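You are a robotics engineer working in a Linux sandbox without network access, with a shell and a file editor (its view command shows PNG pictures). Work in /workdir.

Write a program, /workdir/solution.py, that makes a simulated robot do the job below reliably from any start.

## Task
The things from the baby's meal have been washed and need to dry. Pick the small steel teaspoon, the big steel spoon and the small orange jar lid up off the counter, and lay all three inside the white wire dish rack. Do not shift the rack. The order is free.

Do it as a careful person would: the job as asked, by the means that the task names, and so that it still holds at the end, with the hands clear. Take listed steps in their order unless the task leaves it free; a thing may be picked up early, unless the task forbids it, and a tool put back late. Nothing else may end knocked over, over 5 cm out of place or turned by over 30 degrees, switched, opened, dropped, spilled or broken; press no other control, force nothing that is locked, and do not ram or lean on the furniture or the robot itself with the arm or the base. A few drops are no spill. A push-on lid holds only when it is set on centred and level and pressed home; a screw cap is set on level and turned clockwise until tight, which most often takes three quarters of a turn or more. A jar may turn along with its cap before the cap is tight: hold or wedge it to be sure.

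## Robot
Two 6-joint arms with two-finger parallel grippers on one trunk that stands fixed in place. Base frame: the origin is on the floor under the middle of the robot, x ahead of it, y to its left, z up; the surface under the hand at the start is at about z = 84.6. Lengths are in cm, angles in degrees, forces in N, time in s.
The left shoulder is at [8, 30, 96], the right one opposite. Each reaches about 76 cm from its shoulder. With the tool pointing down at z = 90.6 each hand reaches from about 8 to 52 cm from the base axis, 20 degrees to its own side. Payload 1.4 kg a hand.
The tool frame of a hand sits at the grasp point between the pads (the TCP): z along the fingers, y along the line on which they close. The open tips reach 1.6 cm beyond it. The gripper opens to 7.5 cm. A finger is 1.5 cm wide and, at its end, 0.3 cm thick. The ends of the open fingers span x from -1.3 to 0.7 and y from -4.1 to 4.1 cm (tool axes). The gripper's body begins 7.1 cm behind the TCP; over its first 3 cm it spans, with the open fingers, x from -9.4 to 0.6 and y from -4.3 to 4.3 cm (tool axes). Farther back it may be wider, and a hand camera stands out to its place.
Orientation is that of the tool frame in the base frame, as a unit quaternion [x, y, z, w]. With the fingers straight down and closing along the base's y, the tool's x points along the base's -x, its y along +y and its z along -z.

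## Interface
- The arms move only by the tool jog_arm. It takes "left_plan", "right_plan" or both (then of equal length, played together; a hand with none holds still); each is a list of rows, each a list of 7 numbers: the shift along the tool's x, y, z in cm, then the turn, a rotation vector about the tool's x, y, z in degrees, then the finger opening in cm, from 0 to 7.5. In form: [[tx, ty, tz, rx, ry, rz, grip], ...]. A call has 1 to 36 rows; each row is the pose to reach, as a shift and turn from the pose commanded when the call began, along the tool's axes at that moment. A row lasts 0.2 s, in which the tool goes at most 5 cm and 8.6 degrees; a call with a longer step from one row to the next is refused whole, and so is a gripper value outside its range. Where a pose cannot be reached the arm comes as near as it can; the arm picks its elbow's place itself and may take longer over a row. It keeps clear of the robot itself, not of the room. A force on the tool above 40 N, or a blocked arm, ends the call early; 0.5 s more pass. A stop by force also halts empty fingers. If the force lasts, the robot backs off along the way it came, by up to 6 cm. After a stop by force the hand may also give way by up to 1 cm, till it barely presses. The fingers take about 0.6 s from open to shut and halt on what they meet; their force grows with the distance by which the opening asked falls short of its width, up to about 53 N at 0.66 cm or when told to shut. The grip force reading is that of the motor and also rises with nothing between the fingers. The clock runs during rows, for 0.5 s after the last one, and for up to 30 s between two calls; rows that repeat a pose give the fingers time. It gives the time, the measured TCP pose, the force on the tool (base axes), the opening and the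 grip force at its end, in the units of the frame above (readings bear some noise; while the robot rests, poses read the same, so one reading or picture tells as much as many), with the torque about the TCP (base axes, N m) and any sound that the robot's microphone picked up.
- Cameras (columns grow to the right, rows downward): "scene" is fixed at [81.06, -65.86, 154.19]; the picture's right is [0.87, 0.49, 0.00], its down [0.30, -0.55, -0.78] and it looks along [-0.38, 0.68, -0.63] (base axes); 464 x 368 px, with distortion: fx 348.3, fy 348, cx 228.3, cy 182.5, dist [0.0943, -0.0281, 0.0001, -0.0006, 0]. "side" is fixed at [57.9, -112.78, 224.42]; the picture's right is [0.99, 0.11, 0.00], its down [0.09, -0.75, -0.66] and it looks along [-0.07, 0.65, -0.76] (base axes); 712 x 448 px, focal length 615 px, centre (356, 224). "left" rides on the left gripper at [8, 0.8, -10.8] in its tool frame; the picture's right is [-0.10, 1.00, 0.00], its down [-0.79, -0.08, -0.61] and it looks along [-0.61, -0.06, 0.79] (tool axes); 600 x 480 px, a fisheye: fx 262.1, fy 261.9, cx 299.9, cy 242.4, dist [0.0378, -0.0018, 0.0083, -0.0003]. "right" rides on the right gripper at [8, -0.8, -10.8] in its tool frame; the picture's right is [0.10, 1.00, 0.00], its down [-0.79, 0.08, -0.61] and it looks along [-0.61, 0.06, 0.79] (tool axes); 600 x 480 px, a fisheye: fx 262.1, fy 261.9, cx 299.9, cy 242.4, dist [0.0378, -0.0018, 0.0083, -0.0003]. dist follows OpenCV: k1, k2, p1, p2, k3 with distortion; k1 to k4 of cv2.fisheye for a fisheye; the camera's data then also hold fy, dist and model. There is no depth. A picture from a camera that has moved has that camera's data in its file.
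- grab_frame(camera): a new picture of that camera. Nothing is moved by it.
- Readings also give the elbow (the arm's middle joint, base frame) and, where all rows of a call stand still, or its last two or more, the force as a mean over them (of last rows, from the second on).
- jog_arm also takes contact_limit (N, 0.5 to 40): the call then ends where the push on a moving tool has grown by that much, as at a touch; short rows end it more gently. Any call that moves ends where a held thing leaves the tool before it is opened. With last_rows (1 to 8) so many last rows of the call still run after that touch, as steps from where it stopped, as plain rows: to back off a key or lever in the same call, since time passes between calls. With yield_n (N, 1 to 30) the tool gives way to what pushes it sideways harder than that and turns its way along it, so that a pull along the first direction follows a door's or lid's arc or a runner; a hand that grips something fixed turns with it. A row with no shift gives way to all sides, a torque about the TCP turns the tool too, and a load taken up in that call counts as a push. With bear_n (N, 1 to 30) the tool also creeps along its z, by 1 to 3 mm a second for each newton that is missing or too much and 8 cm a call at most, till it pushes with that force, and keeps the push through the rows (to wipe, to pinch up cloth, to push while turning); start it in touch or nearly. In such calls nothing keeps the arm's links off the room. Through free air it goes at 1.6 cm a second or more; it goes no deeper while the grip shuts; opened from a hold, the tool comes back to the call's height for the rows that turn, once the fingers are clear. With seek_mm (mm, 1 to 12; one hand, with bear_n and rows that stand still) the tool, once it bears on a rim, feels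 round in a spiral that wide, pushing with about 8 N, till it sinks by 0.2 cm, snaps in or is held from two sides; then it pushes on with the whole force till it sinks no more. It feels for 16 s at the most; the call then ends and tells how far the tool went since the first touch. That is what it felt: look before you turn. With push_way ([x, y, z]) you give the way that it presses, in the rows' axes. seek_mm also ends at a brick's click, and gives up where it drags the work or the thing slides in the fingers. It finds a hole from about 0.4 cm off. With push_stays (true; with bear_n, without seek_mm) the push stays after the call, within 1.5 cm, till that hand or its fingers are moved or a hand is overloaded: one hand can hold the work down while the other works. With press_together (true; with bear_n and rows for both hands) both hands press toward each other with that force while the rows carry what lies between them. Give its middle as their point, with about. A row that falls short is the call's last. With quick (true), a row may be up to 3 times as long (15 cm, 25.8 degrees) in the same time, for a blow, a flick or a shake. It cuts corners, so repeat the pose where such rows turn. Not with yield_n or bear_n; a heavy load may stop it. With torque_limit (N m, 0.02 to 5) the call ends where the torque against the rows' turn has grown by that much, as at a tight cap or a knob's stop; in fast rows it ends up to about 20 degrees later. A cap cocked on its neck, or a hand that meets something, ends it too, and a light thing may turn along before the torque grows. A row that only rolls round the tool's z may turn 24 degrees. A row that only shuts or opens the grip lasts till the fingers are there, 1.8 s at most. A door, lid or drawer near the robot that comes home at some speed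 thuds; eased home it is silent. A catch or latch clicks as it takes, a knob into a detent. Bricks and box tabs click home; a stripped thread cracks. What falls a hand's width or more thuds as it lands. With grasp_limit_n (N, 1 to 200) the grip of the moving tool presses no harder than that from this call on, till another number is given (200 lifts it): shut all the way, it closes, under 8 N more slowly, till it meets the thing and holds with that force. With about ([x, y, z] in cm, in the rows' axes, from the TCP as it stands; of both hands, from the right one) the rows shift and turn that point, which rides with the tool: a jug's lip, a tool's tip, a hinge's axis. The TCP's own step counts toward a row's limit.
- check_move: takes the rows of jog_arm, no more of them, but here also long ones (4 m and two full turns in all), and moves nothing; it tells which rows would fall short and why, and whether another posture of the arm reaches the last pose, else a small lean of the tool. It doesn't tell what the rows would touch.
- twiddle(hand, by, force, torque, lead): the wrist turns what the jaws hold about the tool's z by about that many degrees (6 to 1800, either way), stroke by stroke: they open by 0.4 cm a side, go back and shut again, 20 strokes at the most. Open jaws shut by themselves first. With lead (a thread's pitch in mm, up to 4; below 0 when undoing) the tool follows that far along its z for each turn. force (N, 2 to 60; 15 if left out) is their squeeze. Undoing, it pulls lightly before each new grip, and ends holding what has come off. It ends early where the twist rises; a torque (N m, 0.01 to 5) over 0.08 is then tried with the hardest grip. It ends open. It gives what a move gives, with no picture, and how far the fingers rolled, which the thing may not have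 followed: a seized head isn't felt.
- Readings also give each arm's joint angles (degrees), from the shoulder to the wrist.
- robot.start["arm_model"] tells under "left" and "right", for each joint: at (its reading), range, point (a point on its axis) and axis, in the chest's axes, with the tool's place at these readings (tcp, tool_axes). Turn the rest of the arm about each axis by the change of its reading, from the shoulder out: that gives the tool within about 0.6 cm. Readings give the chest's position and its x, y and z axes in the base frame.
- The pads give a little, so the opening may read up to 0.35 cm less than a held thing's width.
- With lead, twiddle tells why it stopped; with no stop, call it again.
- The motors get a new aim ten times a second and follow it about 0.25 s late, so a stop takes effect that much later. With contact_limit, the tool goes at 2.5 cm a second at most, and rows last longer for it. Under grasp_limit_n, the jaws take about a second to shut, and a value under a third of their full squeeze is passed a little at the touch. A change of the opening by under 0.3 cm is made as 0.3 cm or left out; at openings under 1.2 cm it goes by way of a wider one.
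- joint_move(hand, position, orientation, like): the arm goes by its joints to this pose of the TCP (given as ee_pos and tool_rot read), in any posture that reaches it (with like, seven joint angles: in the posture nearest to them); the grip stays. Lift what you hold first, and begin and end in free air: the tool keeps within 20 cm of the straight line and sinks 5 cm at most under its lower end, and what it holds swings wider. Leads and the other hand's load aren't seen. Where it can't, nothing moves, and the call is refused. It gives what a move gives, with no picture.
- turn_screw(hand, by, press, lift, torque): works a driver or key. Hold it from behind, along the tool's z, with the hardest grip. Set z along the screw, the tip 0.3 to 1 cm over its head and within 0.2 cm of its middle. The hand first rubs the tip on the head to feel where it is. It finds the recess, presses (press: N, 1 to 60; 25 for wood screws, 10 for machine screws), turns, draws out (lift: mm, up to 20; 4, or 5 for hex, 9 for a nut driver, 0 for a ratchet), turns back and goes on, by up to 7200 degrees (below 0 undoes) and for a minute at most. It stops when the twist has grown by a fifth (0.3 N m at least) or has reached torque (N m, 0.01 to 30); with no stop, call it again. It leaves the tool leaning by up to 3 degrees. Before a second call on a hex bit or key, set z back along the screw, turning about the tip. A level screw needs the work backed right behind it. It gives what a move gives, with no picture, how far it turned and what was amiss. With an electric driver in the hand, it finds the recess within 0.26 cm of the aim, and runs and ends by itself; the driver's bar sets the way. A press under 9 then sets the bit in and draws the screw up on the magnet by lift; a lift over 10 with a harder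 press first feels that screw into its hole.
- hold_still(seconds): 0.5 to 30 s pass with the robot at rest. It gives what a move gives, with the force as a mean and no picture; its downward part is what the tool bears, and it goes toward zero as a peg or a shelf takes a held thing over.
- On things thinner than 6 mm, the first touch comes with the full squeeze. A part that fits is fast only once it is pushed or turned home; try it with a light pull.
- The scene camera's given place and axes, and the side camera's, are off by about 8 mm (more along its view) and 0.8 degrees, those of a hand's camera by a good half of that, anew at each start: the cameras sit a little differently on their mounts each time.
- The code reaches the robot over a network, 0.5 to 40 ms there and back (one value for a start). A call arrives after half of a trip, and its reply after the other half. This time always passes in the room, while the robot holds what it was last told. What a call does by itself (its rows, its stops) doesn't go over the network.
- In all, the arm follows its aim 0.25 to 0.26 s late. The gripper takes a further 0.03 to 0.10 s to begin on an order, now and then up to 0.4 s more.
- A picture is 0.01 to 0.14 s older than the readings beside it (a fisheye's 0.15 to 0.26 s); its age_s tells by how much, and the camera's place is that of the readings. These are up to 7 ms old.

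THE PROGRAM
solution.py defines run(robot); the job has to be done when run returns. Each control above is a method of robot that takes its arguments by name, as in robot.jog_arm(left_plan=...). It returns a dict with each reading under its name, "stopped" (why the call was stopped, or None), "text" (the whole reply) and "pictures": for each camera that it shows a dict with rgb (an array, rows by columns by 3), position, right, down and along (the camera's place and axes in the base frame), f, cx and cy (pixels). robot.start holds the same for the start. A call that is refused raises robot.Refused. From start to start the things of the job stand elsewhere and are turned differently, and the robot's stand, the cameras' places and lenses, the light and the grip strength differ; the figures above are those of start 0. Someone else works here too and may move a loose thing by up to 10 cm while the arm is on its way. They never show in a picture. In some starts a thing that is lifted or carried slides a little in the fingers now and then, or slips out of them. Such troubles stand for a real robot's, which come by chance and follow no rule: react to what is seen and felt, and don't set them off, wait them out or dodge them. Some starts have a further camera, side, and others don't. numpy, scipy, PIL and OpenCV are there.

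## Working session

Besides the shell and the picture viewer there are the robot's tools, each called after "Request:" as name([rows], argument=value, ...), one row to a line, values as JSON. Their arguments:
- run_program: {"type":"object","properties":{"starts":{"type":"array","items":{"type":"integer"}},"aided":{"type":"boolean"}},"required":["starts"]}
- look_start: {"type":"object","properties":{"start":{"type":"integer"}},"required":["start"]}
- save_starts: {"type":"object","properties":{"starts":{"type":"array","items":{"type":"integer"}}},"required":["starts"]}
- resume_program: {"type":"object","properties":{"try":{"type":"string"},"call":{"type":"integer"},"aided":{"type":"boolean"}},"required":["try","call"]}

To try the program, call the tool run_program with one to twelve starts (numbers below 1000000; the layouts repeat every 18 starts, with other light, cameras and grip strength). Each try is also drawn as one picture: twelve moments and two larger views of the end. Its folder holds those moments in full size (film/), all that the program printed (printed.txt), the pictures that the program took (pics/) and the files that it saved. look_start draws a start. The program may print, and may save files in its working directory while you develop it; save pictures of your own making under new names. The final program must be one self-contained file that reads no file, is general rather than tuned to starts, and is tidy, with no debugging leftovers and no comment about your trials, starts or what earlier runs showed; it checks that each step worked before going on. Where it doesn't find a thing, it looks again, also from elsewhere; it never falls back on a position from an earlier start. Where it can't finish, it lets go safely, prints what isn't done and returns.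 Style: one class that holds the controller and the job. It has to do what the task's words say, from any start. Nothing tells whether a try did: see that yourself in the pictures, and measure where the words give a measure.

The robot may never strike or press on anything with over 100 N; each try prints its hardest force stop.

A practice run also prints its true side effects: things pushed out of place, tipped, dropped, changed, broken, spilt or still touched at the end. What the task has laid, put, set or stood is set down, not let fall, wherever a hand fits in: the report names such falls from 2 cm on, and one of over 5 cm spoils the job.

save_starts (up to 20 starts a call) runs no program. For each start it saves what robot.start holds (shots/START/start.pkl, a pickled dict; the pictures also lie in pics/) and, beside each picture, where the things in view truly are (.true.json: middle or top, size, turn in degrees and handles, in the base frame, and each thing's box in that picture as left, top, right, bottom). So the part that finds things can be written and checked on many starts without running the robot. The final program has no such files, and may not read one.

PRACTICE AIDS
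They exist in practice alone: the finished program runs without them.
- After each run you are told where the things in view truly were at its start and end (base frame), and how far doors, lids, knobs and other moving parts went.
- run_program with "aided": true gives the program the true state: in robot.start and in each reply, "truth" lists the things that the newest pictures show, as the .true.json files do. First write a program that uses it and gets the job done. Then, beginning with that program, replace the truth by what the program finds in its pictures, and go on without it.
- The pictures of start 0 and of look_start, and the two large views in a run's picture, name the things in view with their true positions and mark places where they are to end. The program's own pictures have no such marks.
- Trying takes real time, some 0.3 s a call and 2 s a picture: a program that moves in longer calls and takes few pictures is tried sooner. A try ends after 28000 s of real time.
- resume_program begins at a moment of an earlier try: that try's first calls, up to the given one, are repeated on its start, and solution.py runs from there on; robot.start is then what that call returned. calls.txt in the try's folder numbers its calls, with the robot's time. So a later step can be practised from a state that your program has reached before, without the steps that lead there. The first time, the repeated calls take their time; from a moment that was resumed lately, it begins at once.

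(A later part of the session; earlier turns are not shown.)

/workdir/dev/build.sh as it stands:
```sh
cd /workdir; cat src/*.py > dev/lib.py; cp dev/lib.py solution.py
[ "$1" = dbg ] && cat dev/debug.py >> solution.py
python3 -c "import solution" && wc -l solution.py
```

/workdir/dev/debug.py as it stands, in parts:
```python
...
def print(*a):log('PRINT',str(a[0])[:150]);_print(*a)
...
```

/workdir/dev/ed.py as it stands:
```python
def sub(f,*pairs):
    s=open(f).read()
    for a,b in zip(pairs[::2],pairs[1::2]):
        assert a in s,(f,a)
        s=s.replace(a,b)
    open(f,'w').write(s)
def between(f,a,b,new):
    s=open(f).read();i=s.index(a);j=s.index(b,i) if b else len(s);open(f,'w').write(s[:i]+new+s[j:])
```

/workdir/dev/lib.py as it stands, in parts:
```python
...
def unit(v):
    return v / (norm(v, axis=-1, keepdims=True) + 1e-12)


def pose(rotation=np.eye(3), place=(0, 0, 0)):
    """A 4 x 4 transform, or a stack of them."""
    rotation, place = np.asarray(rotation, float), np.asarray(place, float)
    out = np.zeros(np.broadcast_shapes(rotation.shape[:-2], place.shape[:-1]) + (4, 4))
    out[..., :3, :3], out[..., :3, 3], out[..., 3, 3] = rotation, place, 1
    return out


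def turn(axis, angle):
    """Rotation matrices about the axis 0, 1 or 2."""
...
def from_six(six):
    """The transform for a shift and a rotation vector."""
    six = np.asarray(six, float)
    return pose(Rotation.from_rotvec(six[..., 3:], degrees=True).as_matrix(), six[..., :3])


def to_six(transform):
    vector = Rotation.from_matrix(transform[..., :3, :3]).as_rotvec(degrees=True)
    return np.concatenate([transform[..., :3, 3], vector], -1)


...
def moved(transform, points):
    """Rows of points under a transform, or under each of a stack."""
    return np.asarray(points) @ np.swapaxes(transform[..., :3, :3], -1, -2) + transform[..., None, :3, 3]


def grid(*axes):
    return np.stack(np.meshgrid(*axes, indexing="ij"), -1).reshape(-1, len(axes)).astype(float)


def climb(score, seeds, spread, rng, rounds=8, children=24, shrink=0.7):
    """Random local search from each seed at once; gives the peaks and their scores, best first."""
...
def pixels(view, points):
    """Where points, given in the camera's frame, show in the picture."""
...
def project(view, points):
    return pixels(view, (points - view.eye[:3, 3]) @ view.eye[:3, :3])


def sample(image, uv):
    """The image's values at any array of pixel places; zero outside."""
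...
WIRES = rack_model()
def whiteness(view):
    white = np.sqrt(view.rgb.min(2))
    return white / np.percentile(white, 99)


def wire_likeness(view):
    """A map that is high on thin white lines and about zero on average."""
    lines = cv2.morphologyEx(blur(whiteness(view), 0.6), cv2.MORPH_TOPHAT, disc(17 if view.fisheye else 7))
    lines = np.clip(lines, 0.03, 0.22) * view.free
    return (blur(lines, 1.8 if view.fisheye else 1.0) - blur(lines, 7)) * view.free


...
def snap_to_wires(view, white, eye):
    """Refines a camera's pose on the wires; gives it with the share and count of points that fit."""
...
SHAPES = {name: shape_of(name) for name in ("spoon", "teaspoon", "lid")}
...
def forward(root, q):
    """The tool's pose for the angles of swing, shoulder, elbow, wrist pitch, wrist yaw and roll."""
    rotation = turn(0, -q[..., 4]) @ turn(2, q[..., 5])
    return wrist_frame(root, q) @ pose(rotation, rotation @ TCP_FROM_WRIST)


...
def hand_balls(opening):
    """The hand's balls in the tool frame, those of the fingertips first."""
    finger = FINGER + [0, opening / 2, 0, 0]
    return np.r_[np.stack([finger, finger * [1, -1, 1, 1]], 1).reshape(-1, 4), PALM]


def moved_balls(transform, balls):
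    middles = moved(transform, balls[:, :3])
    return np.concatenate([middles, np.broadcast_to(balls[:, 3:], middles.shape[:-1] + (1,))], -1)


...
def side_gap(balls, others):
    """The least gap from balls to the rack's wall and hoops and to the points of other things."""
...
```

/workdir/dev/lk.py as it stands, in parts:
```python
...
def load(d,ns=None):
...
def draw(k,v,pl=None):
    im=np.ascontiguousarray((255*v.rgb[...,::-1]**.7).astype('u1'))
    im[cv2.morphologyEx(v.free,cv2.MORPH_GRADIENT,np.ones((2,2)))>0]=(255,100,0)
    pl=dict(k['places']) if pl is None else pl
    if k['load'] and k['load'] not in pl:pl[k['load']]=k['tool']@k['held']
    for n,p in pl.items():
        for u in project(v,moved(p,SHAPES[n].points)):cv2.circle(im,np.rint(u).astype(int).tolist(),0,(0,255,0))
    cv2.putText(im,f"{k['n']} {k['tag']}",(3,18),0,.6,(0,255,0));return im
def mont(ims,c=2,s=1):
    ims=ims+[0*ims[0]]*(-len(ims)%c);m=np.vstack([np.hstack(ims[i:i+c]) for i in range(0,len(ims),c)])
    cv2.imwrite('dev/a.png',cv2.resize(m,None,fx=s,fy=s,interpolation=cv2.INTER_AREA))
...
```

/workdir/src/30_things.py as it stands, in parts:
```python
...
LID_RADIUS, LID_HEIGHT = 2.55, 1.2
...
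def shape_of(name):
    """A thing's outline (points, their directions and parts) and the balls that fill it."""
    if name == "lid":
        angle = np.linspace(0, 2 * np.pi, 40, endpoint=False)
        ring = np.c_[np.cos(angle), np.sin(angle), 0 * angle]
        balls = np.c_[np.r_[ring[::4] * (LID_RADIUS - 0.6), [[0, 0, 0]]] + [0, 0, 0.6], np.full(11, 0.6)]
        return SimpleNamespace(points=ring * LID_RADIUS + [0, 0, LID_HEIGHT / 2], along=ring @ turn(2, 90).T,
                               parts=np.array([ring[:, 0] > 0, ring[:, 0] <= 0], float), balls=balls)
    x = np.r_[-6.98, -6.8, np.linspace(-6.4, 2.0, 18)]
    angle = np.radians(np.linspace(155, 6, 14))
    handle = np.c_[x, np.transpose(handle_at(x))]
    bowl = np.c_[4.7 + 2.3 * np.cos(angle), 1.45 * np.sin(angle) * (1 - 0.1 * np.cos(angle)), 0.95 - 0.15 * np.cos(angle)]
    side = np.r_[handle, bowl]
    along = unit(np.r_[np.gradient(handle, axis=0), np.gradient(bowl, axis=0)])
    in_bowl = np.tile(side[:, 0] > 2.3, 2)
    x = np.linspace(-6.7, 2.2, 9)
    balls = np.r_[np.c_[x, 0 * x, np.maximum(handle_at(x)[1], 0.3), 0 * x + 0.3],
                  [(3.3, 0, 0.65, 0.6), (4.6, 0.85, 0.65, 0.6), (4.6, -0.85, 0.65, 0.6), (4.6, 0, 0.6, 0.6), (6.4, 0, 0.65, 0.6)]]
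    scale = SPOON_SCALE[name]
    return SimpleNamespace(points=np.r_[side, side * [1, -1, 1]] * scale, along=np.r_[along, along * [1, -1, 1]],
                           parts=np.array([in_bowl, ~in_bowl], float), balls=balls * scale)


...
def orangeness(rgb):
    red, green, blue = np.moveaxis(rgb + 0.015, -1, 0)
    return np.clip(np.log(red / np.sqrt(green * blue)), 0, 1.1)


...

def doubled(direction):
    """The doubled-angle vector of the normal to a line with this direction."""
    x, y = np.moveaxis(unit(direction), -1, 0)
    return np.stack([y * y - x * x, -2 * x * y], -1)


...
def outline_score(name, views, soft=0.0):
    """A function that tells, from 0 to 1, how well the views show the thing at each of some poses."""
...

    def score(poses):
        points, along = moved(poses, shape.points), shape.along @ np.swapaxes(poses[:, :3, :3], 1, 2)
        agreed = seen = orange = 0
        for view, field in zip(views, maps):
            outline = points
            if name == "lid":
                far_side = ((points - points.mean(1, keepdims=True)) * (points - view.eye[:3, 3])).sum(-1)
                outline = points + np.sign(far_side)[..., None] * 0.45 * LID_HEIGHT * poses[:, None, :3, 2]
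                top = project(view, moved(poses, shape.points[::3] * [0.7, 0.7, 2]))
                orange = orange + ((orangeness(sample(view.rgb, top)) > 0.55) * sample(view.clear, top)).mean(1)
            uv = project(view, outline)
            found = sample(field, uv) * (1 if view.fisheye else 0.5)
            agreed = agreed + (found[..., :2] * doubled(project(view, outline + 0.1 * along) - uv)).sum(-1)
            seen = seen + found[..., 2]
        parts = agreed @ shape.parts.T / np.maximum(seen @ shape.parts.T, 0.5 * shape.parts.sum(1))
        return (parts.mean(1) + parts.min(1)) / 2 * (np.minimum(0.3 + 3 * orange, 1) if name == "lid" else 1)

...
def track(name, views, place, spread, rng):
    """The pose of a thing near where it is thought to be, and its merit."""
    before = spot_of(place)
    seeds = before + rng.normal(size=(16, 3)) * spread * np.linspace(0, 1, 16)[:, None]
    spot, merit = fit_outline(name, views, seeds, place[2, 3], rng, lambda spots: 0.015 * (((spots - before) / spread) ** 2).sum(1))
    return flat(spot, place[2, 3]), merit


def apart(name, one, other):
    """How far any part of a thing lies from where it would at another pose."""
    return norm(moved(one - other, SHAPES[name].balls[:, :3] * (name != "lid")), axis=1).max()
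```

```bash
cd /workdir && cat > dev/jg.py <<'E'
import pickle,sys,glob,numpy as np
np.set_printoptions(precision=1,suppress=True,linewidth=200)
d=glob.glob('/workdir/runs/'+sys.argv[1])[0]
J=pickle.load(open(d+'/jogs.pkl','rb'))
ns=[]
for a in sys.argv[2:]:
    if '-' in a: x,y=a.split('-');ns+=list(range(int(x),int(y)+1))
    else: ns.append(int(a))
for j in J:
    if j['n'] in ns: print(j['n'],len(j['cmd']),'m1',j['m1'],'dcmd',j['cmd'][-1]-j['cmd'][0],'dm',j['m1']-j['m0'],'lead',j['cmd'][-1]-j['m1'],'F',j['F'])
E
python3 dev/jg.py '009*7' 62-67 75-84 92-99 103-107 132-136 | sed 's/  */ /g'
```

```text
62 20 m1 [ 21.7 65.1 32.9 39.6 43.6 -51.3] dcmd [ 1.7 16.6 -3.6 0.1 -1.3 2.4] dm [ 1.6 16.3 -3.2 0.5 -0.3 1.8] lead [ 0.4 0.5 0.3 -0.6 -0.6 0.4] F [-6.0, -3.2, 0.7]
64 5 m1 [ 22.5 66.6 30. 40.4 42.3 -50.4] dcmd [ 0.7 2.2 -4.3 2. -0.8 0.8] dm [ 0.8 1.5 -2.9 0.8 -1.3 0.9] lead [ 0.3 1.2 -1.1 0.6 -0.1 0.3] F [-7.7, -3.7, -0.3]
65 8 m1 [ 22.1 68.1 29.8 39.2 44.7 -50.1] dcmd [-0.1 3.2 -0.8 0.4 0.8 -0.6] dm [-0.4 1.5 -0.2 -1.2 2.4 0.3] lead [ 0.6 2.9 -1.7 2.1 -1.7 -0.6] F [-1.7, -2.5, 3.3]
66 9 m1 [ 22.1 68.1 29.8 39.2 44.7 -50.1] dcmd [0. 0. 0. 0. 0. 0.] dm [0. 0. 0. 0. 0. 0.] lead [ 0.6 2.8 -1.7 1. -1. -0.6] F [-1.8, -2.2, 3.6]
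67 6 m1 [ 22.5 67.4 28.4 42.5 41.4 -50.7] dcmd [ 0.3 -4.1 -0.6 1.6 -1.9 -0.4] dm [ 0.4 -0.7 -1.4 3.3 -3.3 -0.6] lead [ 0.6 -0.6 -0.9 -0.7 0.4 -0.4] F [3.6, 0.0, -1.2]
75 21 m1 [ 21.6 66. 32.5 39.3 42.2 -51. ] dcmd [ 2.4 15. -0.7 -3.5 -2.6 5.6] dm [ 2. 16. -2.5 -2.4 -1.9 4.9] lead [ 0.2 -1. 1.8 -1.4 0.3 0.7] F [-8.1, -2.9, -1.3]
77 4 m1 [ 21.9 65.4 35. 37. 42.3 -49.8] dcmd [ 0.7 -0.8 0.8 -0.9 0.2 1.1] dm [ 0.3 -0.6 2.5 -2.3 0.1 1.2] lead [ 0.6 -1.2 0.1 0.4 0.4 0.5] F [8.0, -0.2, 1.6]
78 4 m1 [ 22.7 65.4 31.2 39.3 42.2 -50.1] dcmd [ 0.4 -0.2 -2.1 1.4 0.1 -0.9] dm [ 0.8 0. -3.8 2.3 -0.1 -0.3] lead [ 0.2 -1.4 1.8 -0.5 0.6 -0. ] F [-0.2, 0.3, 0.7]
79 4 m1 [ 22.1 65.1 34.3 37.7 42.5 -49.9] dcmd [-0.7 -0.2 2.1 -0.9 0.2 0.4] dm [-0.6 -0.3 3.1 -1.6 0.3 0.2] lead [ 0.1 -1.4 0.8 0.2 0.4 0.2] F [2.6, 2.0, 0.8]
80 4 m1 [ 22.2 65.1 34.3 37.4 42.3 -49.9] dcmd [ 0.3 1.9 -2.1 0.7 -0.7 -0. ] dm [ 0.1 0. 0. -0.3 -0.2 0. ] lead [ 0.2 0.6 -1.3 1.2 -0.1 0.2] F [-3.9, -2.2, 0.8]
82 7 m1 [ 22.1 67.7 30.3 39.4 43.4 -49.9] dcmd [ 0. 2.9 -1.7 1.4 0.4 -0.5] dm [-0.1 2.6 -4. 2. 1.1 0. ] lead [ 0.4 0.9 1. 0.4 -0.8 -0.3] F [0.1, -1.4, 4.1]
83 9 m1 [ 22.1 67.7 30.3 39.4 43.4 -49.9] dcmd [0. 0. 0. 0. 0. 0.] dm [0. 0. 0. 0. 0. 0.] lead [ 0.4 0.9 1. 0.4 -0.8 -0.3] F [0.2, -1.0, 3.5]
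84 5 m1 [ 22.1 67. 31.4 39.2 42.6 -49.8] dcmd [ 0.1 -3.5 2.3 -1.2 -1. -0.1] dm [ 0. -0.7 1.1 -0.2 -0.8 0.1] lead [ 0.5 -2. 2.2 -0.6 -1. -0.5] F [1.9, -1.8, 0.7]
92 21 m1 [ 21.6 64.8 34.8 37. 42. -48.5] dcmd [ 2.2 15.6 -3.4 -1.8 -2.1 3.8] dm [ 1.5 15.3 -2.4 -2.4 -1.1 3.4] lead [ 0.3 0.6 -2. 0.9 0. 0.4] F [-7.9, -2.8, -0.3]
94 4 m1 [ 22. 66.3 31.4 38.8 41.8 -48.2] dcmd [ 0.4 0.6 -2. 1.3 0. 0.5] dm [ 0.4 1.5 -3.4 1.8 -0.2 0.3] lead [ 0.3 -0.3 -0.6 0.4 0.2 0.6] F [2.2, -0.8, 0.8]
95 4 m1 [ 22. 66.3 33. 37.9 42.3 -47.7] dcmd [ 0. -1.1 2.4 -1. 0.2 0.2] dm [ 0. 0. 1.6 -0.9 0.5 0.5] lead [ 0.3 -1.4 0.2 0.2 -0. 0.2] F [8.0, 1.8, 0.7]
96 4 m1 [ 22. 65.2 33.9 37.6 41.8 -47.9] dcmd [ 0. -0.9 -0.7 0.4 -0.4 -0.8] dm [ 0. -1.1 0.9 -0.3 -0.5 -0.2] lead [ 0.4 -1.1 -1.4 1. 0.1 -0.4] F [11.2, 2.9, 0.9]
97 10 m1 [ 22. 69. 28.1 40.6 43. -48.4] dcmd [ 0. 4.3 -1.1 0.7 0.3 -0.1] dm [ 0. 3.8 -5.8 3. 1.2 -0.5] lead [ 0.4 -0.6 3.3 -1.3 -0.8 -0. ] F [-6.1, -2.8, 1.9]
98 7 m1 [ 21.7 67.5 33.6 36.9 42.8 -47.7] dcmd [ 0. -1.1 4.7 -2.3 -1. 0.6] dm [-0.3 -1.5 5.5 -3.7 -0.2 0.7] lead [ 0.7 -0.3 1.2 0.4 -1.6 -0.1] F [3.5, -0.1, 5.2]
99 9 m1 [ 21.9 66.8 35. 36.7 42.5 -47.2] dcmd [0. 0. 0. 0. 0. 0.] dm [ 0.2 -0.7 1.4 -0.2 -0.3 0.5] lead [ 0.5 0.4 -0.2 0.6 -0.7 -0.6] F [-6.9, -3.4, 3.8]
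103 21 m1 [ 47. 56.7 48.7 17.9 18.8 -26. ] dcmd [ 0. 14.3 2.4 -1.4 0.1 0.3] dm [ 0. 12.1 2.2 -1.9 0.1 0.9] lead [ 0.1 -0.6 2.2 -0.5 0.3 -0.5] F [-3.9, -4.4, 2.0]
105 4 m1 [ 47.1 56.6 48.6 17.9 18.8 -26.3] dcmd [ 0. -1.1 0.2 1.2 -0. -0.7] dm [ 0.1 -0.1 -0.1 0. 0. -0.3] lead [ 0. -1.6 2.3 0.6 0.3 -0.8] F [4.6, 4.9, 2.0]
106 4 m1 [ 47. 56.3 49.1 18. 18.9 -26.3] dcmd [-0.1 -1. 0.3 0.5 -0. -0.4] dm [-0.1 -0.3 0.5 0.1 0.1 0. ] lead [ 0. -2.4 1.8 1. 0.2 -1.2] F [5.5, 6.6, 1.4]
107 9 m1 [ 47. 57.7 47.1 18.2 18.8 -27.3] dcmd [ 0. 4.2 -2.4 0.4 -0.5 -0.4] dm [ 0. 1.4 -2. 0.2 -0.1 -1. ] lead [ 0.1 0.5 1.5 1.2 -0.2 -0.6] F [-1.3, -2.5, 3.6]
132 19 m1 [ 47.2 56.6 48. 19. 17.9 -26.5] dcmd [ 0.5 12.8 -1.9 0.9 0.2 -0.2] dm [ 0.4 13. -2.6 1.5 0.8 -0.7] lead [ 0.4 -0.4 0.5 -0.1 0.1 -0.4] F [-4.2, -5.0, 0.1]
134 8 m1 [ 47.3 57.6 48.1 17.2 17.3 -25.6] dcmd [ 0.1 2.1 0.8 -0.7 -0.9 1.1] dm [ 0.1 1. 0.1 -1.8 -0.6 0.9] lead [ 0.4 0.7 1.2 1. -0.2 -0.2] F [-0.4, -0.8, 2.9]
135 6 m1 [ 47.2 57.8 48.3 17. 17. -25.6] dcmd [-0. 0.2 0.7 1.2 -0. -0.4] dm [-0.1 0.2 0.2 -0.2 -0.3 0. ] lead [ 0.4 0.7 1.8 2.3 0.1 -0.7] F [-4.5, -4.1, 2.0]
136 9 m1 [ 47.1 57.7 48.1 16.1 16.9 -25.6] dcmd [0. 0. 0. 0. 0. 0.] dm [-0.1 -0.1 -0.2 -0.9 -0.1 0. ] lead [ 0.5 0.8 2. 1.9 0.2 -0.7] F [4.5, 4.1, 0.3]
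```

```bash
cd /workdir && python3 - <<'E'
import pickle
J=pickle.load(open('runs/009_start7/jogs.pkl','rb'))
for j in J:
    if j['n'] in (65,82,107): print(j['text'],'\n----')
E
ls runs/009_start7 runs/009_start7/film
```

```text
time_s: 190.3
left_ee_pos: [33.89, 41.95, 112.49]
left_tool_rot: [0.0, 0.887, 0.001, 0.463]
left_force: [1.2, 0.3, 2.7]
left_mean force: [1.58, -0.21, 2.81]
left_torque: [-0.05, 0.06, 0.06]
left_gripper_width: 0.0
left_grasp_force: 42.4
left_joint angles: [-35.4, -22.7, 0.0, 102.9, 50.3, 61.8, -22.1]
left_elbow: [-0.69, 25.3, 120.41]
right_ee_pos: [61.99, 2.79, 90.65]
right_tool_rot: [0.619, -0.614, -0.262, -0.414]
right_force: [-1.7, -2.5, 3.3]
right_mean force: [-1.51, -2.73, 3.78]
right_torque: [0.24, 0.32, 0.18]
right_gripper_width: 6.91
right_grasp_force: 0.0
right_joint angles: [22.1, 68.1, 0.0, 29.8, 39.2, 45.3, -50.1]
right_elbow: [30.5, -20.01, 105.8]
right joints allow a turn about the tool's z of: [0.0, -60.0]
chest position: [0.0, -0.03, 95.99]
chest axes: [[1.0, 0.0, 0.0], [0.0, 1.0, 0.0001], [0.0, -0.0001, 1.0]] 
----
time_s: 236.2
left_ee_pos: [33.89, 41.95, 112.49]
left_tool_rot: [0.0, 0.887, 0.001, 0.463]
left_force: [1.6, 0.2, 2.5]
left_mean force: [1.85, 0.51, 2.77]
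left_torque: [-0.02, 0.12, 0.06]
left_gripper_width: 0.0
left_grasp_force: 42.3
left_joint angles: [-35.4, -22.7, 0.0, 102.9, 50.3, 61.8, -22.1]
left_elbow: [-0.69, 25.3, 120.41]
right_ee_pos: [62.11, 2.49, 90.58]
right_tool_rot: [-0.617, 0.621, 0.253, 0.411]
right_force: [0.1, -1.4, 4.1]
right_mean force: [1.59, -0.3, 4.06]
right_torque: [0.16, 0.23, 0.14]
right_gripper_width: 6.89
right_grasp_force: 0.0
right_joint angles: [22.1, 67.7, 0.0, 30.3, 39.4, 46.6, -49.9]
right_elbow: [30.49, -20.11, 106.01]
right joints allow a turn about the tool's z of: [10.0, -60.0]
chest position: [0.0, -0.02, 95.99]
chest axes: [[1.0, 0.0, 0.0], [0.0, 1.0, 0.0], [0.0, 0.0, 1.0]] 
----
time_s: 303.9
left_ee_pos: [33.89, 41.95, 112.48]
left_tool_rot: [0.0, 0.887, 0.001, 0.463]
left_force: [1.9, 1.1, 2.6]
left_mean force: [1.95, 0.46, 2.73]
left_torque: [-0.03, 0.09, 0.06]
left_gripper_width: 0.0
left_grasp_force: 42.3
left_joint angles: [-35.4, -22.7, 0.0, 102.9, 50.3, 61.8, -22.1]
left_elbow: [-0.69, 25.3, 120.41]
right_ee_pos: [49.41, 21.61, 93.41]
right_tool_rot: [-0.586, 0.644, 0.221, 0.439]
right_force: [-1.3, -2.5, 3.6]
right_mean force: [-2.42, -2.74, 3.54]
right_torque: [-0.07, 0.11, 0.02]
right_gripper_width: 4.94
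right_grasp_force: 16.5
right_joint angles: [47.0, 57.7, 0.0, 47.1, 18.2, 71.2, -27.3]
right_elbow: [22.59, -12.19, 110.09]
right joints allow a turn about the tool's z of: [140.0, -90.0]
chest position: [0.0, -0.02, 95.99]
chest axes: [[1.0, 0.0, 0.0001], [0.0, 1.0, 0.0], [-0.0001, 0.0, 1.0]] 
----
runs/009_start7:
calls.txt
film
film.png
jogs.pkl
log.txt
looks.pkl
pics
printed.txt
solution.py

runs/009_start7/film:
00_0s.png
01_16s.png
02_43s.png
03_66s.png
04_90s.png
05_118s.png
06_153s.png
07_199s.png
08_250s.png
09_298s.png
10_355s.png
11_413s.png
```

```bash
cd /workdir && cat dev/lk.py && python3 dev/lk.py '009*7' 63 93 104 123
```

```text
"""python3 dev/lk.py rundir n1 n2 .. : overlays of looks -> dev/a.png ; load(d) gives views"""
import sys;sys.path.insert(0,'dev')
from lib import *
import pickle,json,glob
np.set_printoptions(precision=2,suppress=True,linewidth=220)
def load(d,ns=None):
    for k in pickle.load(open(d+'/looks.pkl','rb')):
        if ns is not None and not(ns(k) if callable(ns) else k['n'] in ns):continue
        fs=[f for f in sorted(glob.glob(d+'/pics/*.png')) if '/000_' not in f]
        if k['g']>len(fs):continue
        f=fs[k['g']-1][:-4]
        try:p=json.load(open(f+'.json'))
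        except OSError:continue
        p['rgb']=cv2.imread(f+'.png')[...,::-1]
        v=read_view(p);v.eye=k['eye'];v.free=open_pixels(v,k['mount'],k['width']);yield k,prepare(v)
def draw(k,v,pl=None):
    im=np.ascontiguousarray((255*v.rgb[...,::-1]**.7).astype('u1'))
    im[cv2.morphologyEx(v.free,cv2.MORPH_GRADIENT,np.ones((2,2)))>0]=(255,100,0)
    pl=dict(k['places']) if pl is None else pl
    if k['load'] and k['load'] not in pl:pl[k['load']]=k['tool']@k['held']
    for n,p in pl.items():
        for u in project(v,moved(p,SHAPES[n].points)):cv2.circle(im,np.rint(u).astype(int).tolist(),0,(0,255,0))
    cv2.putText(im,f"{k['n']} {k['tag']}",(3,18),0,.6,(0,255,0));return im
def mont(ims,c=2,s=1):
    ims=ims+[0*ims[0]]*(-len(ims)%c);m=np.vstack([np.hstack(ims[i:i+c]) for i in range(0,len(ims),c)])
    cv2.imwrite('dev/a.png',cv2.resize(m,None,fx=s,fy=s,interpolation=cv2.INTER_AREA))
if __name__=='__main__':
    ims=[draw(k,v) for k,v in load(glob.glob('runs/'+sys.argv[1])[0],list(map(int,sys.argv[2:])))]
    mont(ims,min(len(ims),2 if len(ims)<5 else 3),1 if len(ims)<5 else .7)
```

View /workdir/dev/a.png

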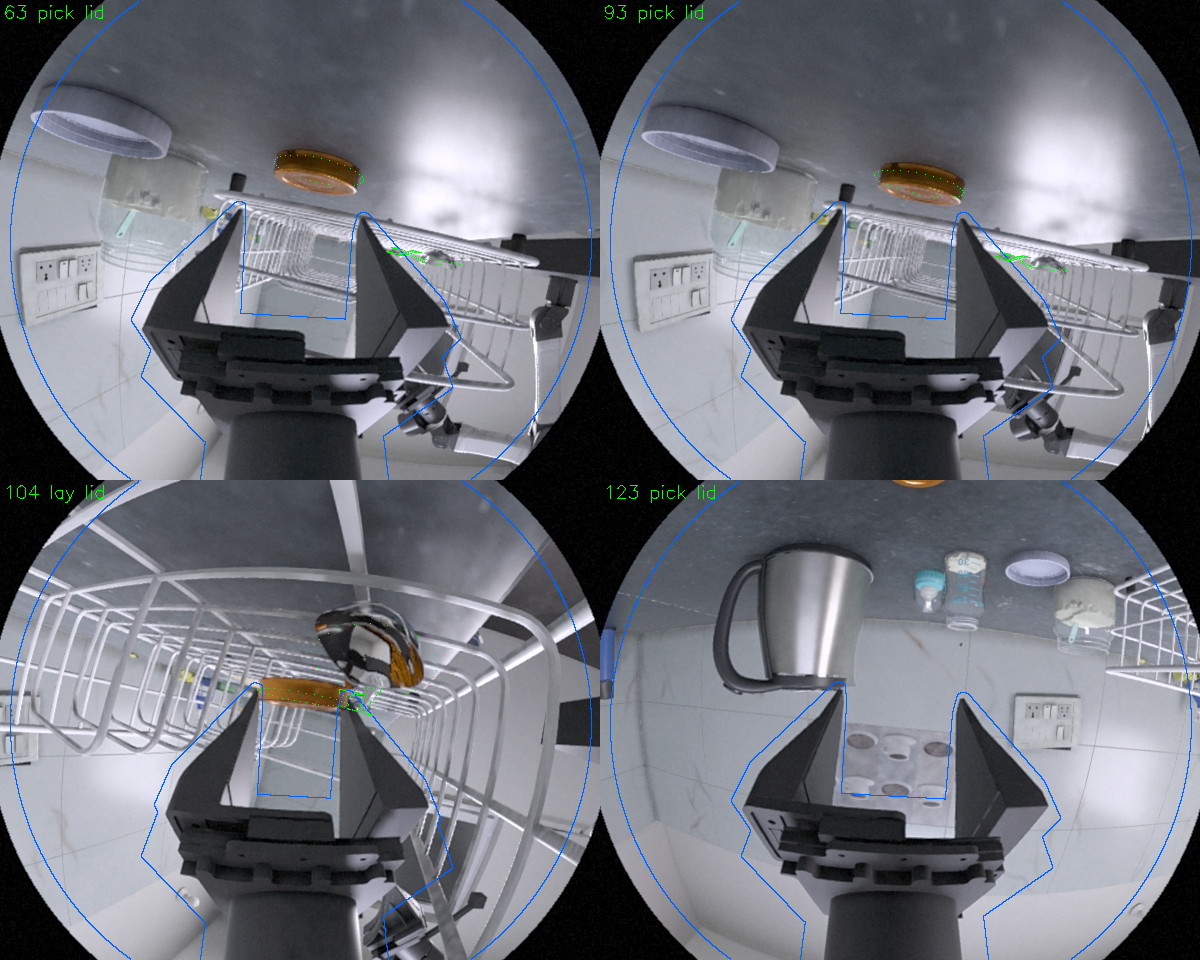

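```bash
cd /workdir && cat > dev/t20.py <<'E'
import sys;sys.path.insert(0,'dev')
from lk import *
import lib
rng=np.random.default_rng(0)
def reg(view,cov):
    shown = sample(view.free, project(view, WIRES.points)) > 0.5
    points = WIRES.points[shown][::max(1, shown.sum() // 300)]
    likeness, white = wire_likeness(view), whiteness(view)
    def score(six):
        local = moved(inv(view.eye @ from_six(six)), points).astype(np.float32)
        return sample(likeness, pixels(view, local)).sum(1)
    trial = rng.multivariate_normal(np.zeros(6), cov, 3000)
    peaks, _ = climb(score, trial[np.argsort(-score(trial))[:20]], np.repeat([0.25, 0.5], 3), rng,rounds=10, children=40, shrink=0.85)
    fits=[snap_to_wires(view, white, view.eye @ from_six(six)) for six in np.r_[peaks[:8],trial[:8]*.5]]
    return sorted(fits,key=lambda f:-f.count),shown.sum()
ims=[]
for k,v in load(glob.glob('runs/009*7')[0],[63,76,81,93,104,133]):
    fits,n=reg(v,np.diag([.5,.5,.5,1,1,1])**2)
    print(k['n'],n)
    for f in fits[:3]:print('   ',f.count,'%.2f'%f.share,(f.eye@inv(k['mount'])-k['tool'])[:3,3],'cam',(f.eye-v.eye)[:3,3],to_six(inv(v.eye)@f.eye)[3:])
    v.eye=fits[0].eye
    im=draw(k,v)
    for u in project(v,WIRES.points):cv2.circle(im,np.rint(u).astype(int).tolist(),1,(0,0,255),-1)
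    ims.append(im)
mont([ims[i] for i in (0,3,4,5)])
E
python3 dev/t20.py
```

```text
63 608
    126 0.21 [-0.21  0.6  -0.5 ] cam [-0.17  0.81 -0.63] [-0.7   0.72  0.12]
    118 0.20 [ 0.37 -0.14 -0.23] cam [ 0.36 -0.22 -0.22] [ 0.09 -0.33  0.17]
    117 0.20 [ 1.12 -0.23 -0.15] cam [ 1.12 -0.25 -0.11] [ 0.18 -0.08  0.11]
76 571
    91 0.16 [-0.59 -0.67 -0.39] cam [-0.62 -0.84 -0.44] [-0.06 -0.74  0.87]
    90 0.16 [-0.59 -0.65 -0.4 ] cam [-0.61 -0.8  -0.44] [-0.05 -0.67  0.92]
    90 0.16 [ 0.69  0.18 -0.19] cam [ 0.69  0.15 -0.18] [ 0.05 -0.11  0.09]
81 587
    99 0.17 [ 0.06  0.72 -0.26] cam [ 0.1   0.92 -0.24] [-0.12  0.86  0.01]
    97 0.17 [ 0.04  0.7  -0.26] cam [ 0.08  0.89 -0.25] [-0.12  0.79 -0.04]
    93 0.17 [-0.13 -0.95 -0.44] cam [-0.16 -1.1  -0.42] [ 0.21 -0.61  0.99]
93 606
    99 0.17 [ 0.74  0.09 -0.15] cam [ 0.73  0.03 -0.13] [ 0.11 -0.22  0.11]
    98 0.17 [ 0.61  0.2  -0.14] cam [ 0.6   0.19 -0.12] [ 0.07 -0.03  0.07]
    91 0.15 [ 0.65  0.02 -0.13] cam [ 0.63 -0.08 -0.12] [ 0.15 -0.39  0.05]
104 546
    161 0.29 [-0.1  -0.01  0.35] cam [-0.1  -0.02  0.38] [ 0.15  0.   -0.22]
    159 0.29 [-0.09 -0.01  0.35] cam [-0.09 -0.02  0.39] [ 0.15  0.02 -0.21]
    158 0.29 [-0.1  -0.01  0.35] cam [-0.1  -0.02  0.38] [ 0.15 -0.01 -0.22]
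133 553
    194 0.35 [0.11 0.08 0.11] cam [0.09 0.02 0.18] [ 0.31 -0.18 -0.1 ]
    193 0.35 [0.11 0.08 0.11] cam [0.09 0.02 0.18] [ 0.33 -0.17 -0.11]
    191 0.35 [0.11 0.08 0.11] cam [0.09 0.02 0.18] [ 0.31 -0.19 -0.11]
```

View /workdir/dev/a.png

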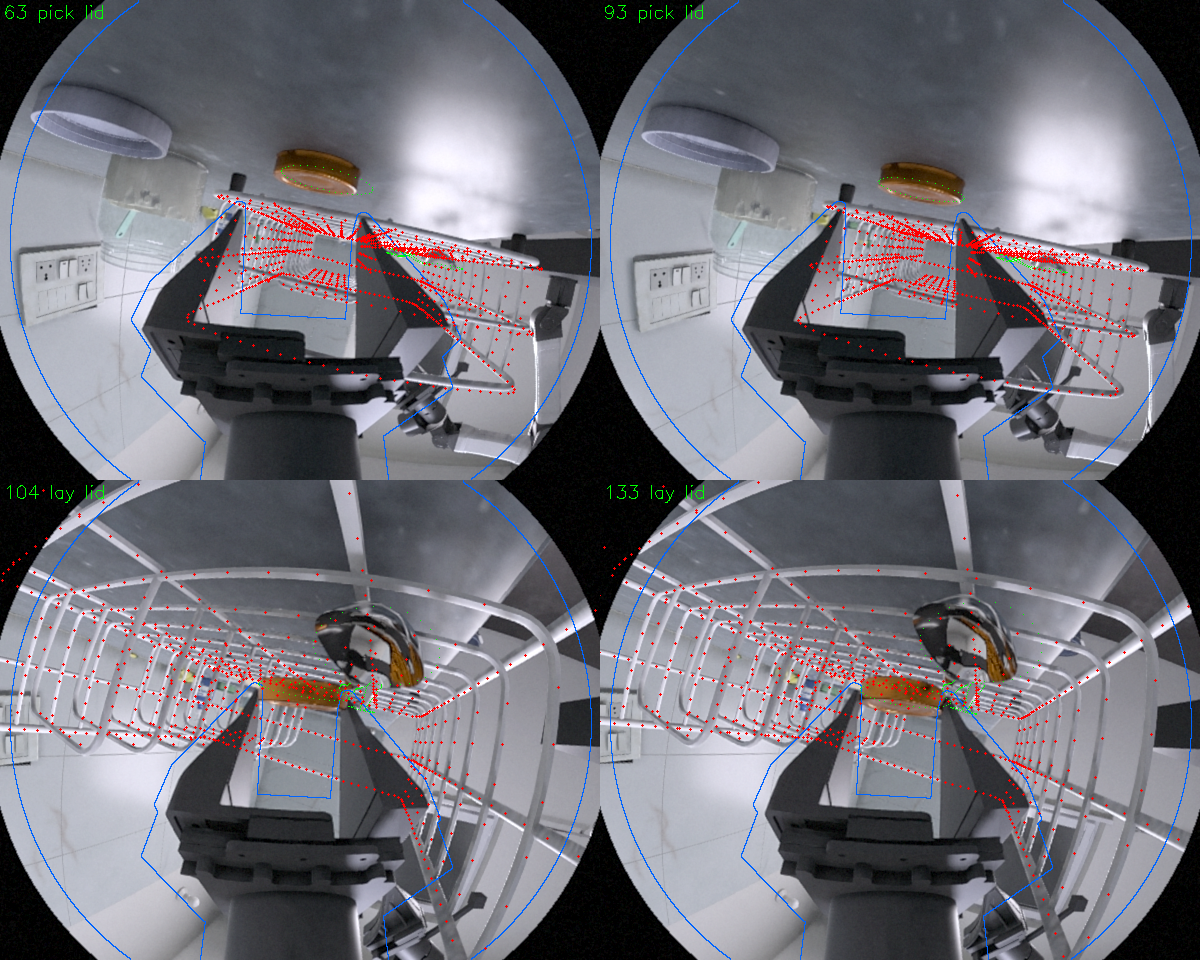

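```bash
cd /workdir && cat > dev/near.py <<'E'
"""near.py run n..: nearest parts of the hand after jog n"""
import sys;sys.path.insert(0,'dev')
from lk import *
d=glob.glob('runs/'+sys.argv[1])[0]
L=pickle.load(open(d+'/looks.pkl','rb'));J={j['n']:j for j in pickle.load(open(d+'/jogs.pkl','rb'))}
E=cKDTree(np.zeros((0,3)))
for n in map(int,sys.argv[2:]):
    j=J[n];k=[k for k in L if k['n']<n and k['hand']==j['hand']][-1]
    T=k['tool']@inv(forward(np.eye(4),k['q']))@forward(np.eye(4),j['m1'])
    H=hand_balls(j['w']);B=moved_balls(T,H)
    g=side_gap(B[:,None],E);i=g.argmin()
    bot=B[:,2]-B[:,3]
    o=[moved(p,np.r_[SHAPES[m].points,SHAPES[m].balls[:,:3]]) for m,p in k['places'].items() if m not in k['tag'].split()]
    go=cKDTree(np.vstack(o+[np.zeros((0,3))])).query(B[:,:3])[0]-B[:,3]
    print(n,'tips %.1f cam %.1f'%(bot[:8].min(),bot[-2:].min()),'rack %.1f'%g[i],H[i],B[i,:3],'things %.1f'%go.min(),H[go.argmin()],'tilt %.0f'%np.degrees(np.arccos(-T[2,2])))
E
python3 dev/near.py '009*7' 64 65 82 97 98 99 107 134 135 136| sed 's/  */ /g'
```

```text
64 tips 2.4 cam 2.7 rack 0.4 [-8. 4.75 -6. 1.1 ] [19.93 -0.91 13.54] things 13.7 [-2.5 4.16 -1.6 0.75] tilt 54
65 tips 1.6 cam 1.3 rack 0.2 [-8. 4.75 -6. 1.1 ] [20.17 -0.83 12.7 ] things 13.5 [-2.5 4.16 -1.6 0.75] tilt 55
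82 tips 1.4 cam 1.4 rack 0.0 [-8. 4.75 -6. 1.1 ] [20.04 -0.81 12.57] things 13.4 [-2.5 4.14 -1.6 0.75] tilt 54
97 tips 1.1 cam 1.1 rack 0.1 [-8. 4.75 -6. 1.1 ] [20.15 -0.48 12.35] things 13.6 [-2.5 4.16 -1.6 0.75] tilt 54
98 tips -0.0 cam 0.0 rack 0.4 [-8. 4.75 -6. 1.1 ] [20.49 -0.52 11.24] things 13.7 [-2.5 4.16 -1.6 0.75] tilt 53
99 tips -0.0 cam -0.0 rack 0.6 [-8. 3.81 -6. 1.1 ] [20.61 0.18 11.25] things 14.2 [-2.5 3.21 -1.6 0.75] tilt 53
107 tips 3.7 cam 3.7 rack 0.9 [-0.4 -2.62 1.3 0.3 ] [ 0.92 -1.86 5.65] things 0.3 [0.4 2.62 1.3 0.3 ] tilt 54
134 tips 3.5 cam 3.5 rack 0.9 [-0.4 -2.66 1.3 0.3 ] [ 1.07 -1.86 5.41] things 0.0 [0.4 2.66 1.3 0.3 ] tilt 54
135 tips 3.2 cam 3.3 rack 0.7 [-0.4 -2.66 1.3 0.3 ] [ 1.26 -1.74 5.09] things -0.1 [0.4 2.66 1.3 0.3 ] tilt 54
136 tips 3.5 cam 3.5 rack -0.2 [-0.4 -3.26 1.3 0.3 ] [ 1.37 -0.82 5.78] things 0.1 [0.4 3.26 1.3 0.3 ] tilt 55
```

```bash
cd /workdir && cat dev/ed.py
python3 - <<'E'
import json,glob
import numpy as np
for n in ('teaspoon','spoon','lid'):
    S=set()
    for f in glob.glob('/workdir/shots/*/pics/*scene*.true.json'):
        t=json.load(open(f))
        t=t if isinstance(t,list) else t.get('things',t)
        for x in t:
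            if x['name']==n:S.add(tuple(x['size']))
    print(n,S)
print([ (x['name'],x['size']) for x in t])
E
```

```text
def sub(f,*pairs):
    s=open(f).read()
    for a,b in zip(pairs[::2],pairs[1::2]):
        assert a in s,(f,a)
        s=s.replace(a,b)
    open(f,'w').write(s)
def between(f,a,b,new):
    s=open(f).read();i=s.index(a);j=s.index(b,i) if b else len(s);open(f,'w').write(s[:i]+new+s[j:])
teaspoon {(14.0, 2.9, 1.4)}
spoon {(18.9, 3.9, 1.8)}
lid {(5.1, 5.1, 1.2)}Traceback (most recent call last):
  File "<stdin>", line 11, in <module>
KeyError: 'size'
```

```bash
cd /workdir && python3 - <<'E'
import sys;sys.path.insert(0,'dev')
from ed import *
f='src/30_things.py'
between(f,'''        angle = np.linspace(0, 2 * np.pi, 40, endpoint=False)''','''    x = np.r_[-6.98''','''        angle = np.r_[np.linspace(4, 86, 9), np.full(5, 97), np.linspace(108, 176, 8)]
        height = np.tile(np.r_[np.full(9, 0.95), np.linspace(0.8, 0.2, 5), np.full(8, 0.03)], 2) * LID_HEIGHT
        ring = turn(2, np.r_[angle, -angle])[:, :, 0]
        rim = turn(2, np.arange(0, 360, 36))[:, :, 0] * (LID_RADIUS - 0.6)
        balls = np.c_[np.r_[rim, [[0, 0, 0]]] + [0, 0, 0.6], np.full(11, 0.6)]
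        return SimpleNamespace(points=np.c_[ring[:, :2] * LID_RADIUS, height], along=ring @ turn(2, 90).T,
                               parts=np.array([ring[:, 1] > 0, ring[:, 1] < 0], float), balls=balls)
''')
sub(f,'''"""A thing's outline (points, their directions and parts) and the balls that fill it."""''','''"""A thing's outline (points, their directions and parts; the lid's as seen from -x) and balls that fill it."""''')
between(f,'''    def score(poses):
        points, along''','''            found = sample(field, uv)''','''    def score(poses):
        agreed = seen = orange = 0
        for view, field in zip(views, maps):
            if name == "lid":
                x, y, _ = (poses - view.eye)[:, :3, 3].T
                poses = pose(turn(2, np.degrees(np.arctan2(y, x))), poses[:, :3, 3])
                top = project(view, moved(poses, shape.balls[:, :3] * [0.9, 0.9, 1.8]))
                orange = orange + ((orangeness(sample(view.rgb, top)) > 0.55) * sample(view.clear, top)).mean(1)
            uv = project(view, moved(poses, shape.points))
            direction = project(view, moved(poses, shape.points + 0.1 * shape.along)) - uv
''')
sub(f,'doubled(project(view, outline + 0.1 * along) - uv)','doubled(direction)')
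sub(f,'''def apart(name''','''def ranged(view, place, rng):
    """The lid's pose, shifted along the line of sight until it shows at its true size."""
    sight, score = unit((place - view.eye)[:3, 3]), outline_score("lid", [view])

    def shifts(rows):
        return rows[:, :3] + rows[:, 3:] * sight

    rows, _ = climb(lambda r: score(pose(place=shifts(r)) @ place) - 0.1 * shifts(r)[:, 2] ** 2,
                    grid([0], [0], [0], np.linspace(-1.2, 1.2, 7)), np.array([0.05, 0.05, 0.05, 0.3]), rng, shrink=0.8)
    return pose(place=shifts(rows)[0]) @ place


def apart(name''')
E
sh dev/build.sh dbg; cat > dev/t21.py <<'E'
import sys;sys.path.insert(0,'dev')
from lk import *
rng=np.random.default_rng(0)
for d in sorted(glob.glob('runs/'+sys.argv[1])):
  for k,v in load(d,lambda k:k['tag']=='pick lid' and k['tool'][2,3]<9 and k['true']['lid'] is not None):
    t=k['true']['lid'];b=k['places']['lid']
    p,m=track('lid',[v],b,np.array([.6,.6,3]),rng);r=ranged(v,p,rng);r2=ranged(v,p,rng)
    T=t[:3]-[0,0,.6]
    print(d[5:],k['n'],k['reg'],'%.2f'%m,p[:3,3]-T,'ranged',r[:3,3]-T,'%.2f'%outline_score('lid',[v])(r[None])[0],(r2-r)[:3,3])
E
python3 dev/t21.py '00[6-9]*'
```

```text
1412 solution.py
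006_start3 64 True 0.79 [-0.03 -0.   -0.  ] ranged [-0.01  0.01 -0.2 ] 0.84 [ 0.   -0.   -0.01]Traceback (most recent call last):
  File "/workdir/dev/t21.py", line 5, in <module>
    for k,v in load(d,lambda k:k['tag']=='pick lid' and k['tool'][2,3]<9 and k['true']['lid'] is not None):
               ~~~~^^^^^^^^^^^^^^^^^^^^^^^^^^^^^^^^^^^^^^^^^^^^^^^^^^^^^^^^^^^^^^^^^^^^^^^^^^^^^^^^^^^^^^^
  File "/workdir/dev/lk.py", line 7, in load
    for k in pickle.load(open(d+'/looks.pkl','rb')):
                         ~~~~^^^^^^^^^^^^^^^^^^^^^
FileNotFoundError: [Errno 2] No such file or directory: 'runs/008_start17/looks.pkl'
```

```bash
cd /workdir && python3 dev/t21.py '00[79]*'; cat > dev/t22.py <<'E'
import sys;sys.path.insert(0,'dev')
from lk import *
rng=np.random.default_rng(0)
ims=[]
for d in sorted(glob.glob('runs/00[679]*')):
  for k,v in load(d,lambda k:k['tag']=='pick lid' and k['tool'][2,3]<9 and k['true']['lid'] is not None):
    b=k['places']['lid']
    p,m=track('lid',[v],b,np.array([.6,.6,3]),rng);r=ranged(v,p,rng)
    x,y,_=(r-v.eye)[:3,3];r=pose(turn(2,np.degrees(np.arctan2(y,x))),r[:3,3])
    uv=project(v,moved(r,SHAPES['lid'].points));c=np.rint(uv.mean(0)).astype(int)-[70,55]
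    im=cv2.resize((255*v.rgb[c[1]:c[1]+110,c[0]:c[0]+140,::-1]**.7).astype('u1'),None,fx=3,fy=3,interpolation=cv2.INTER_CUBIC)
    for u in uv:cv2.circle(im,np.rint((u-c+.5)*3-.5).astype(int).tolist(),1,(0,255,0),-1)
    ims.append(im)
mont(ims[:6],3)
E
python3 dev/t22.py
```

```text
009_start0 80 True 0.81 [-0.11  0.13 -0.  ] ranged [-0.1   0.13 -0.17] 0.84 [-0.    0.    0.04]
009_start0 104 False 0.49 [ 1.15  1.49 -0.  ] ranged [0.83 0.9  0.32] 0.72 [ 0.  0. -0.]
009_start0 106 False 0.60 [ 0.75  1.3  -0.  ] ranged [0.6  1.   0.17] 0.75 [-0.01 -0.04  0.02]
009_start7 63 False 0.58 [-0.8   0.19 -0.  ] ranged [-1.16  0.24 -0.12] 0.69 [ 0.02 -0.01  0.  ]
009_start7 76 False 0.48 [-0.75 -0.01 -0.  ] ranged [-1.47  0.09 -0.19] 0.67 [-0.02  0.   -0.01]
009_start7 81 False 0.54 [-0.75  0.06 -0.  ] ranged [-1.26  0.14 -0.15] 0.67 [-0.01 -0.   -0.  ]
009_start7 93 False 0.39 [-0.27 -0.08 -0.  ] ranged [-1.2   0.07 -0.25] 0.68 [0.01 0.   0.  ]
009_start7 125 False 0.32 [ 0.08  0.24 -0.  ] ranged [ 0.32  1.32 -0.39] 0.75 [-0.   -0.12  0.03]
```

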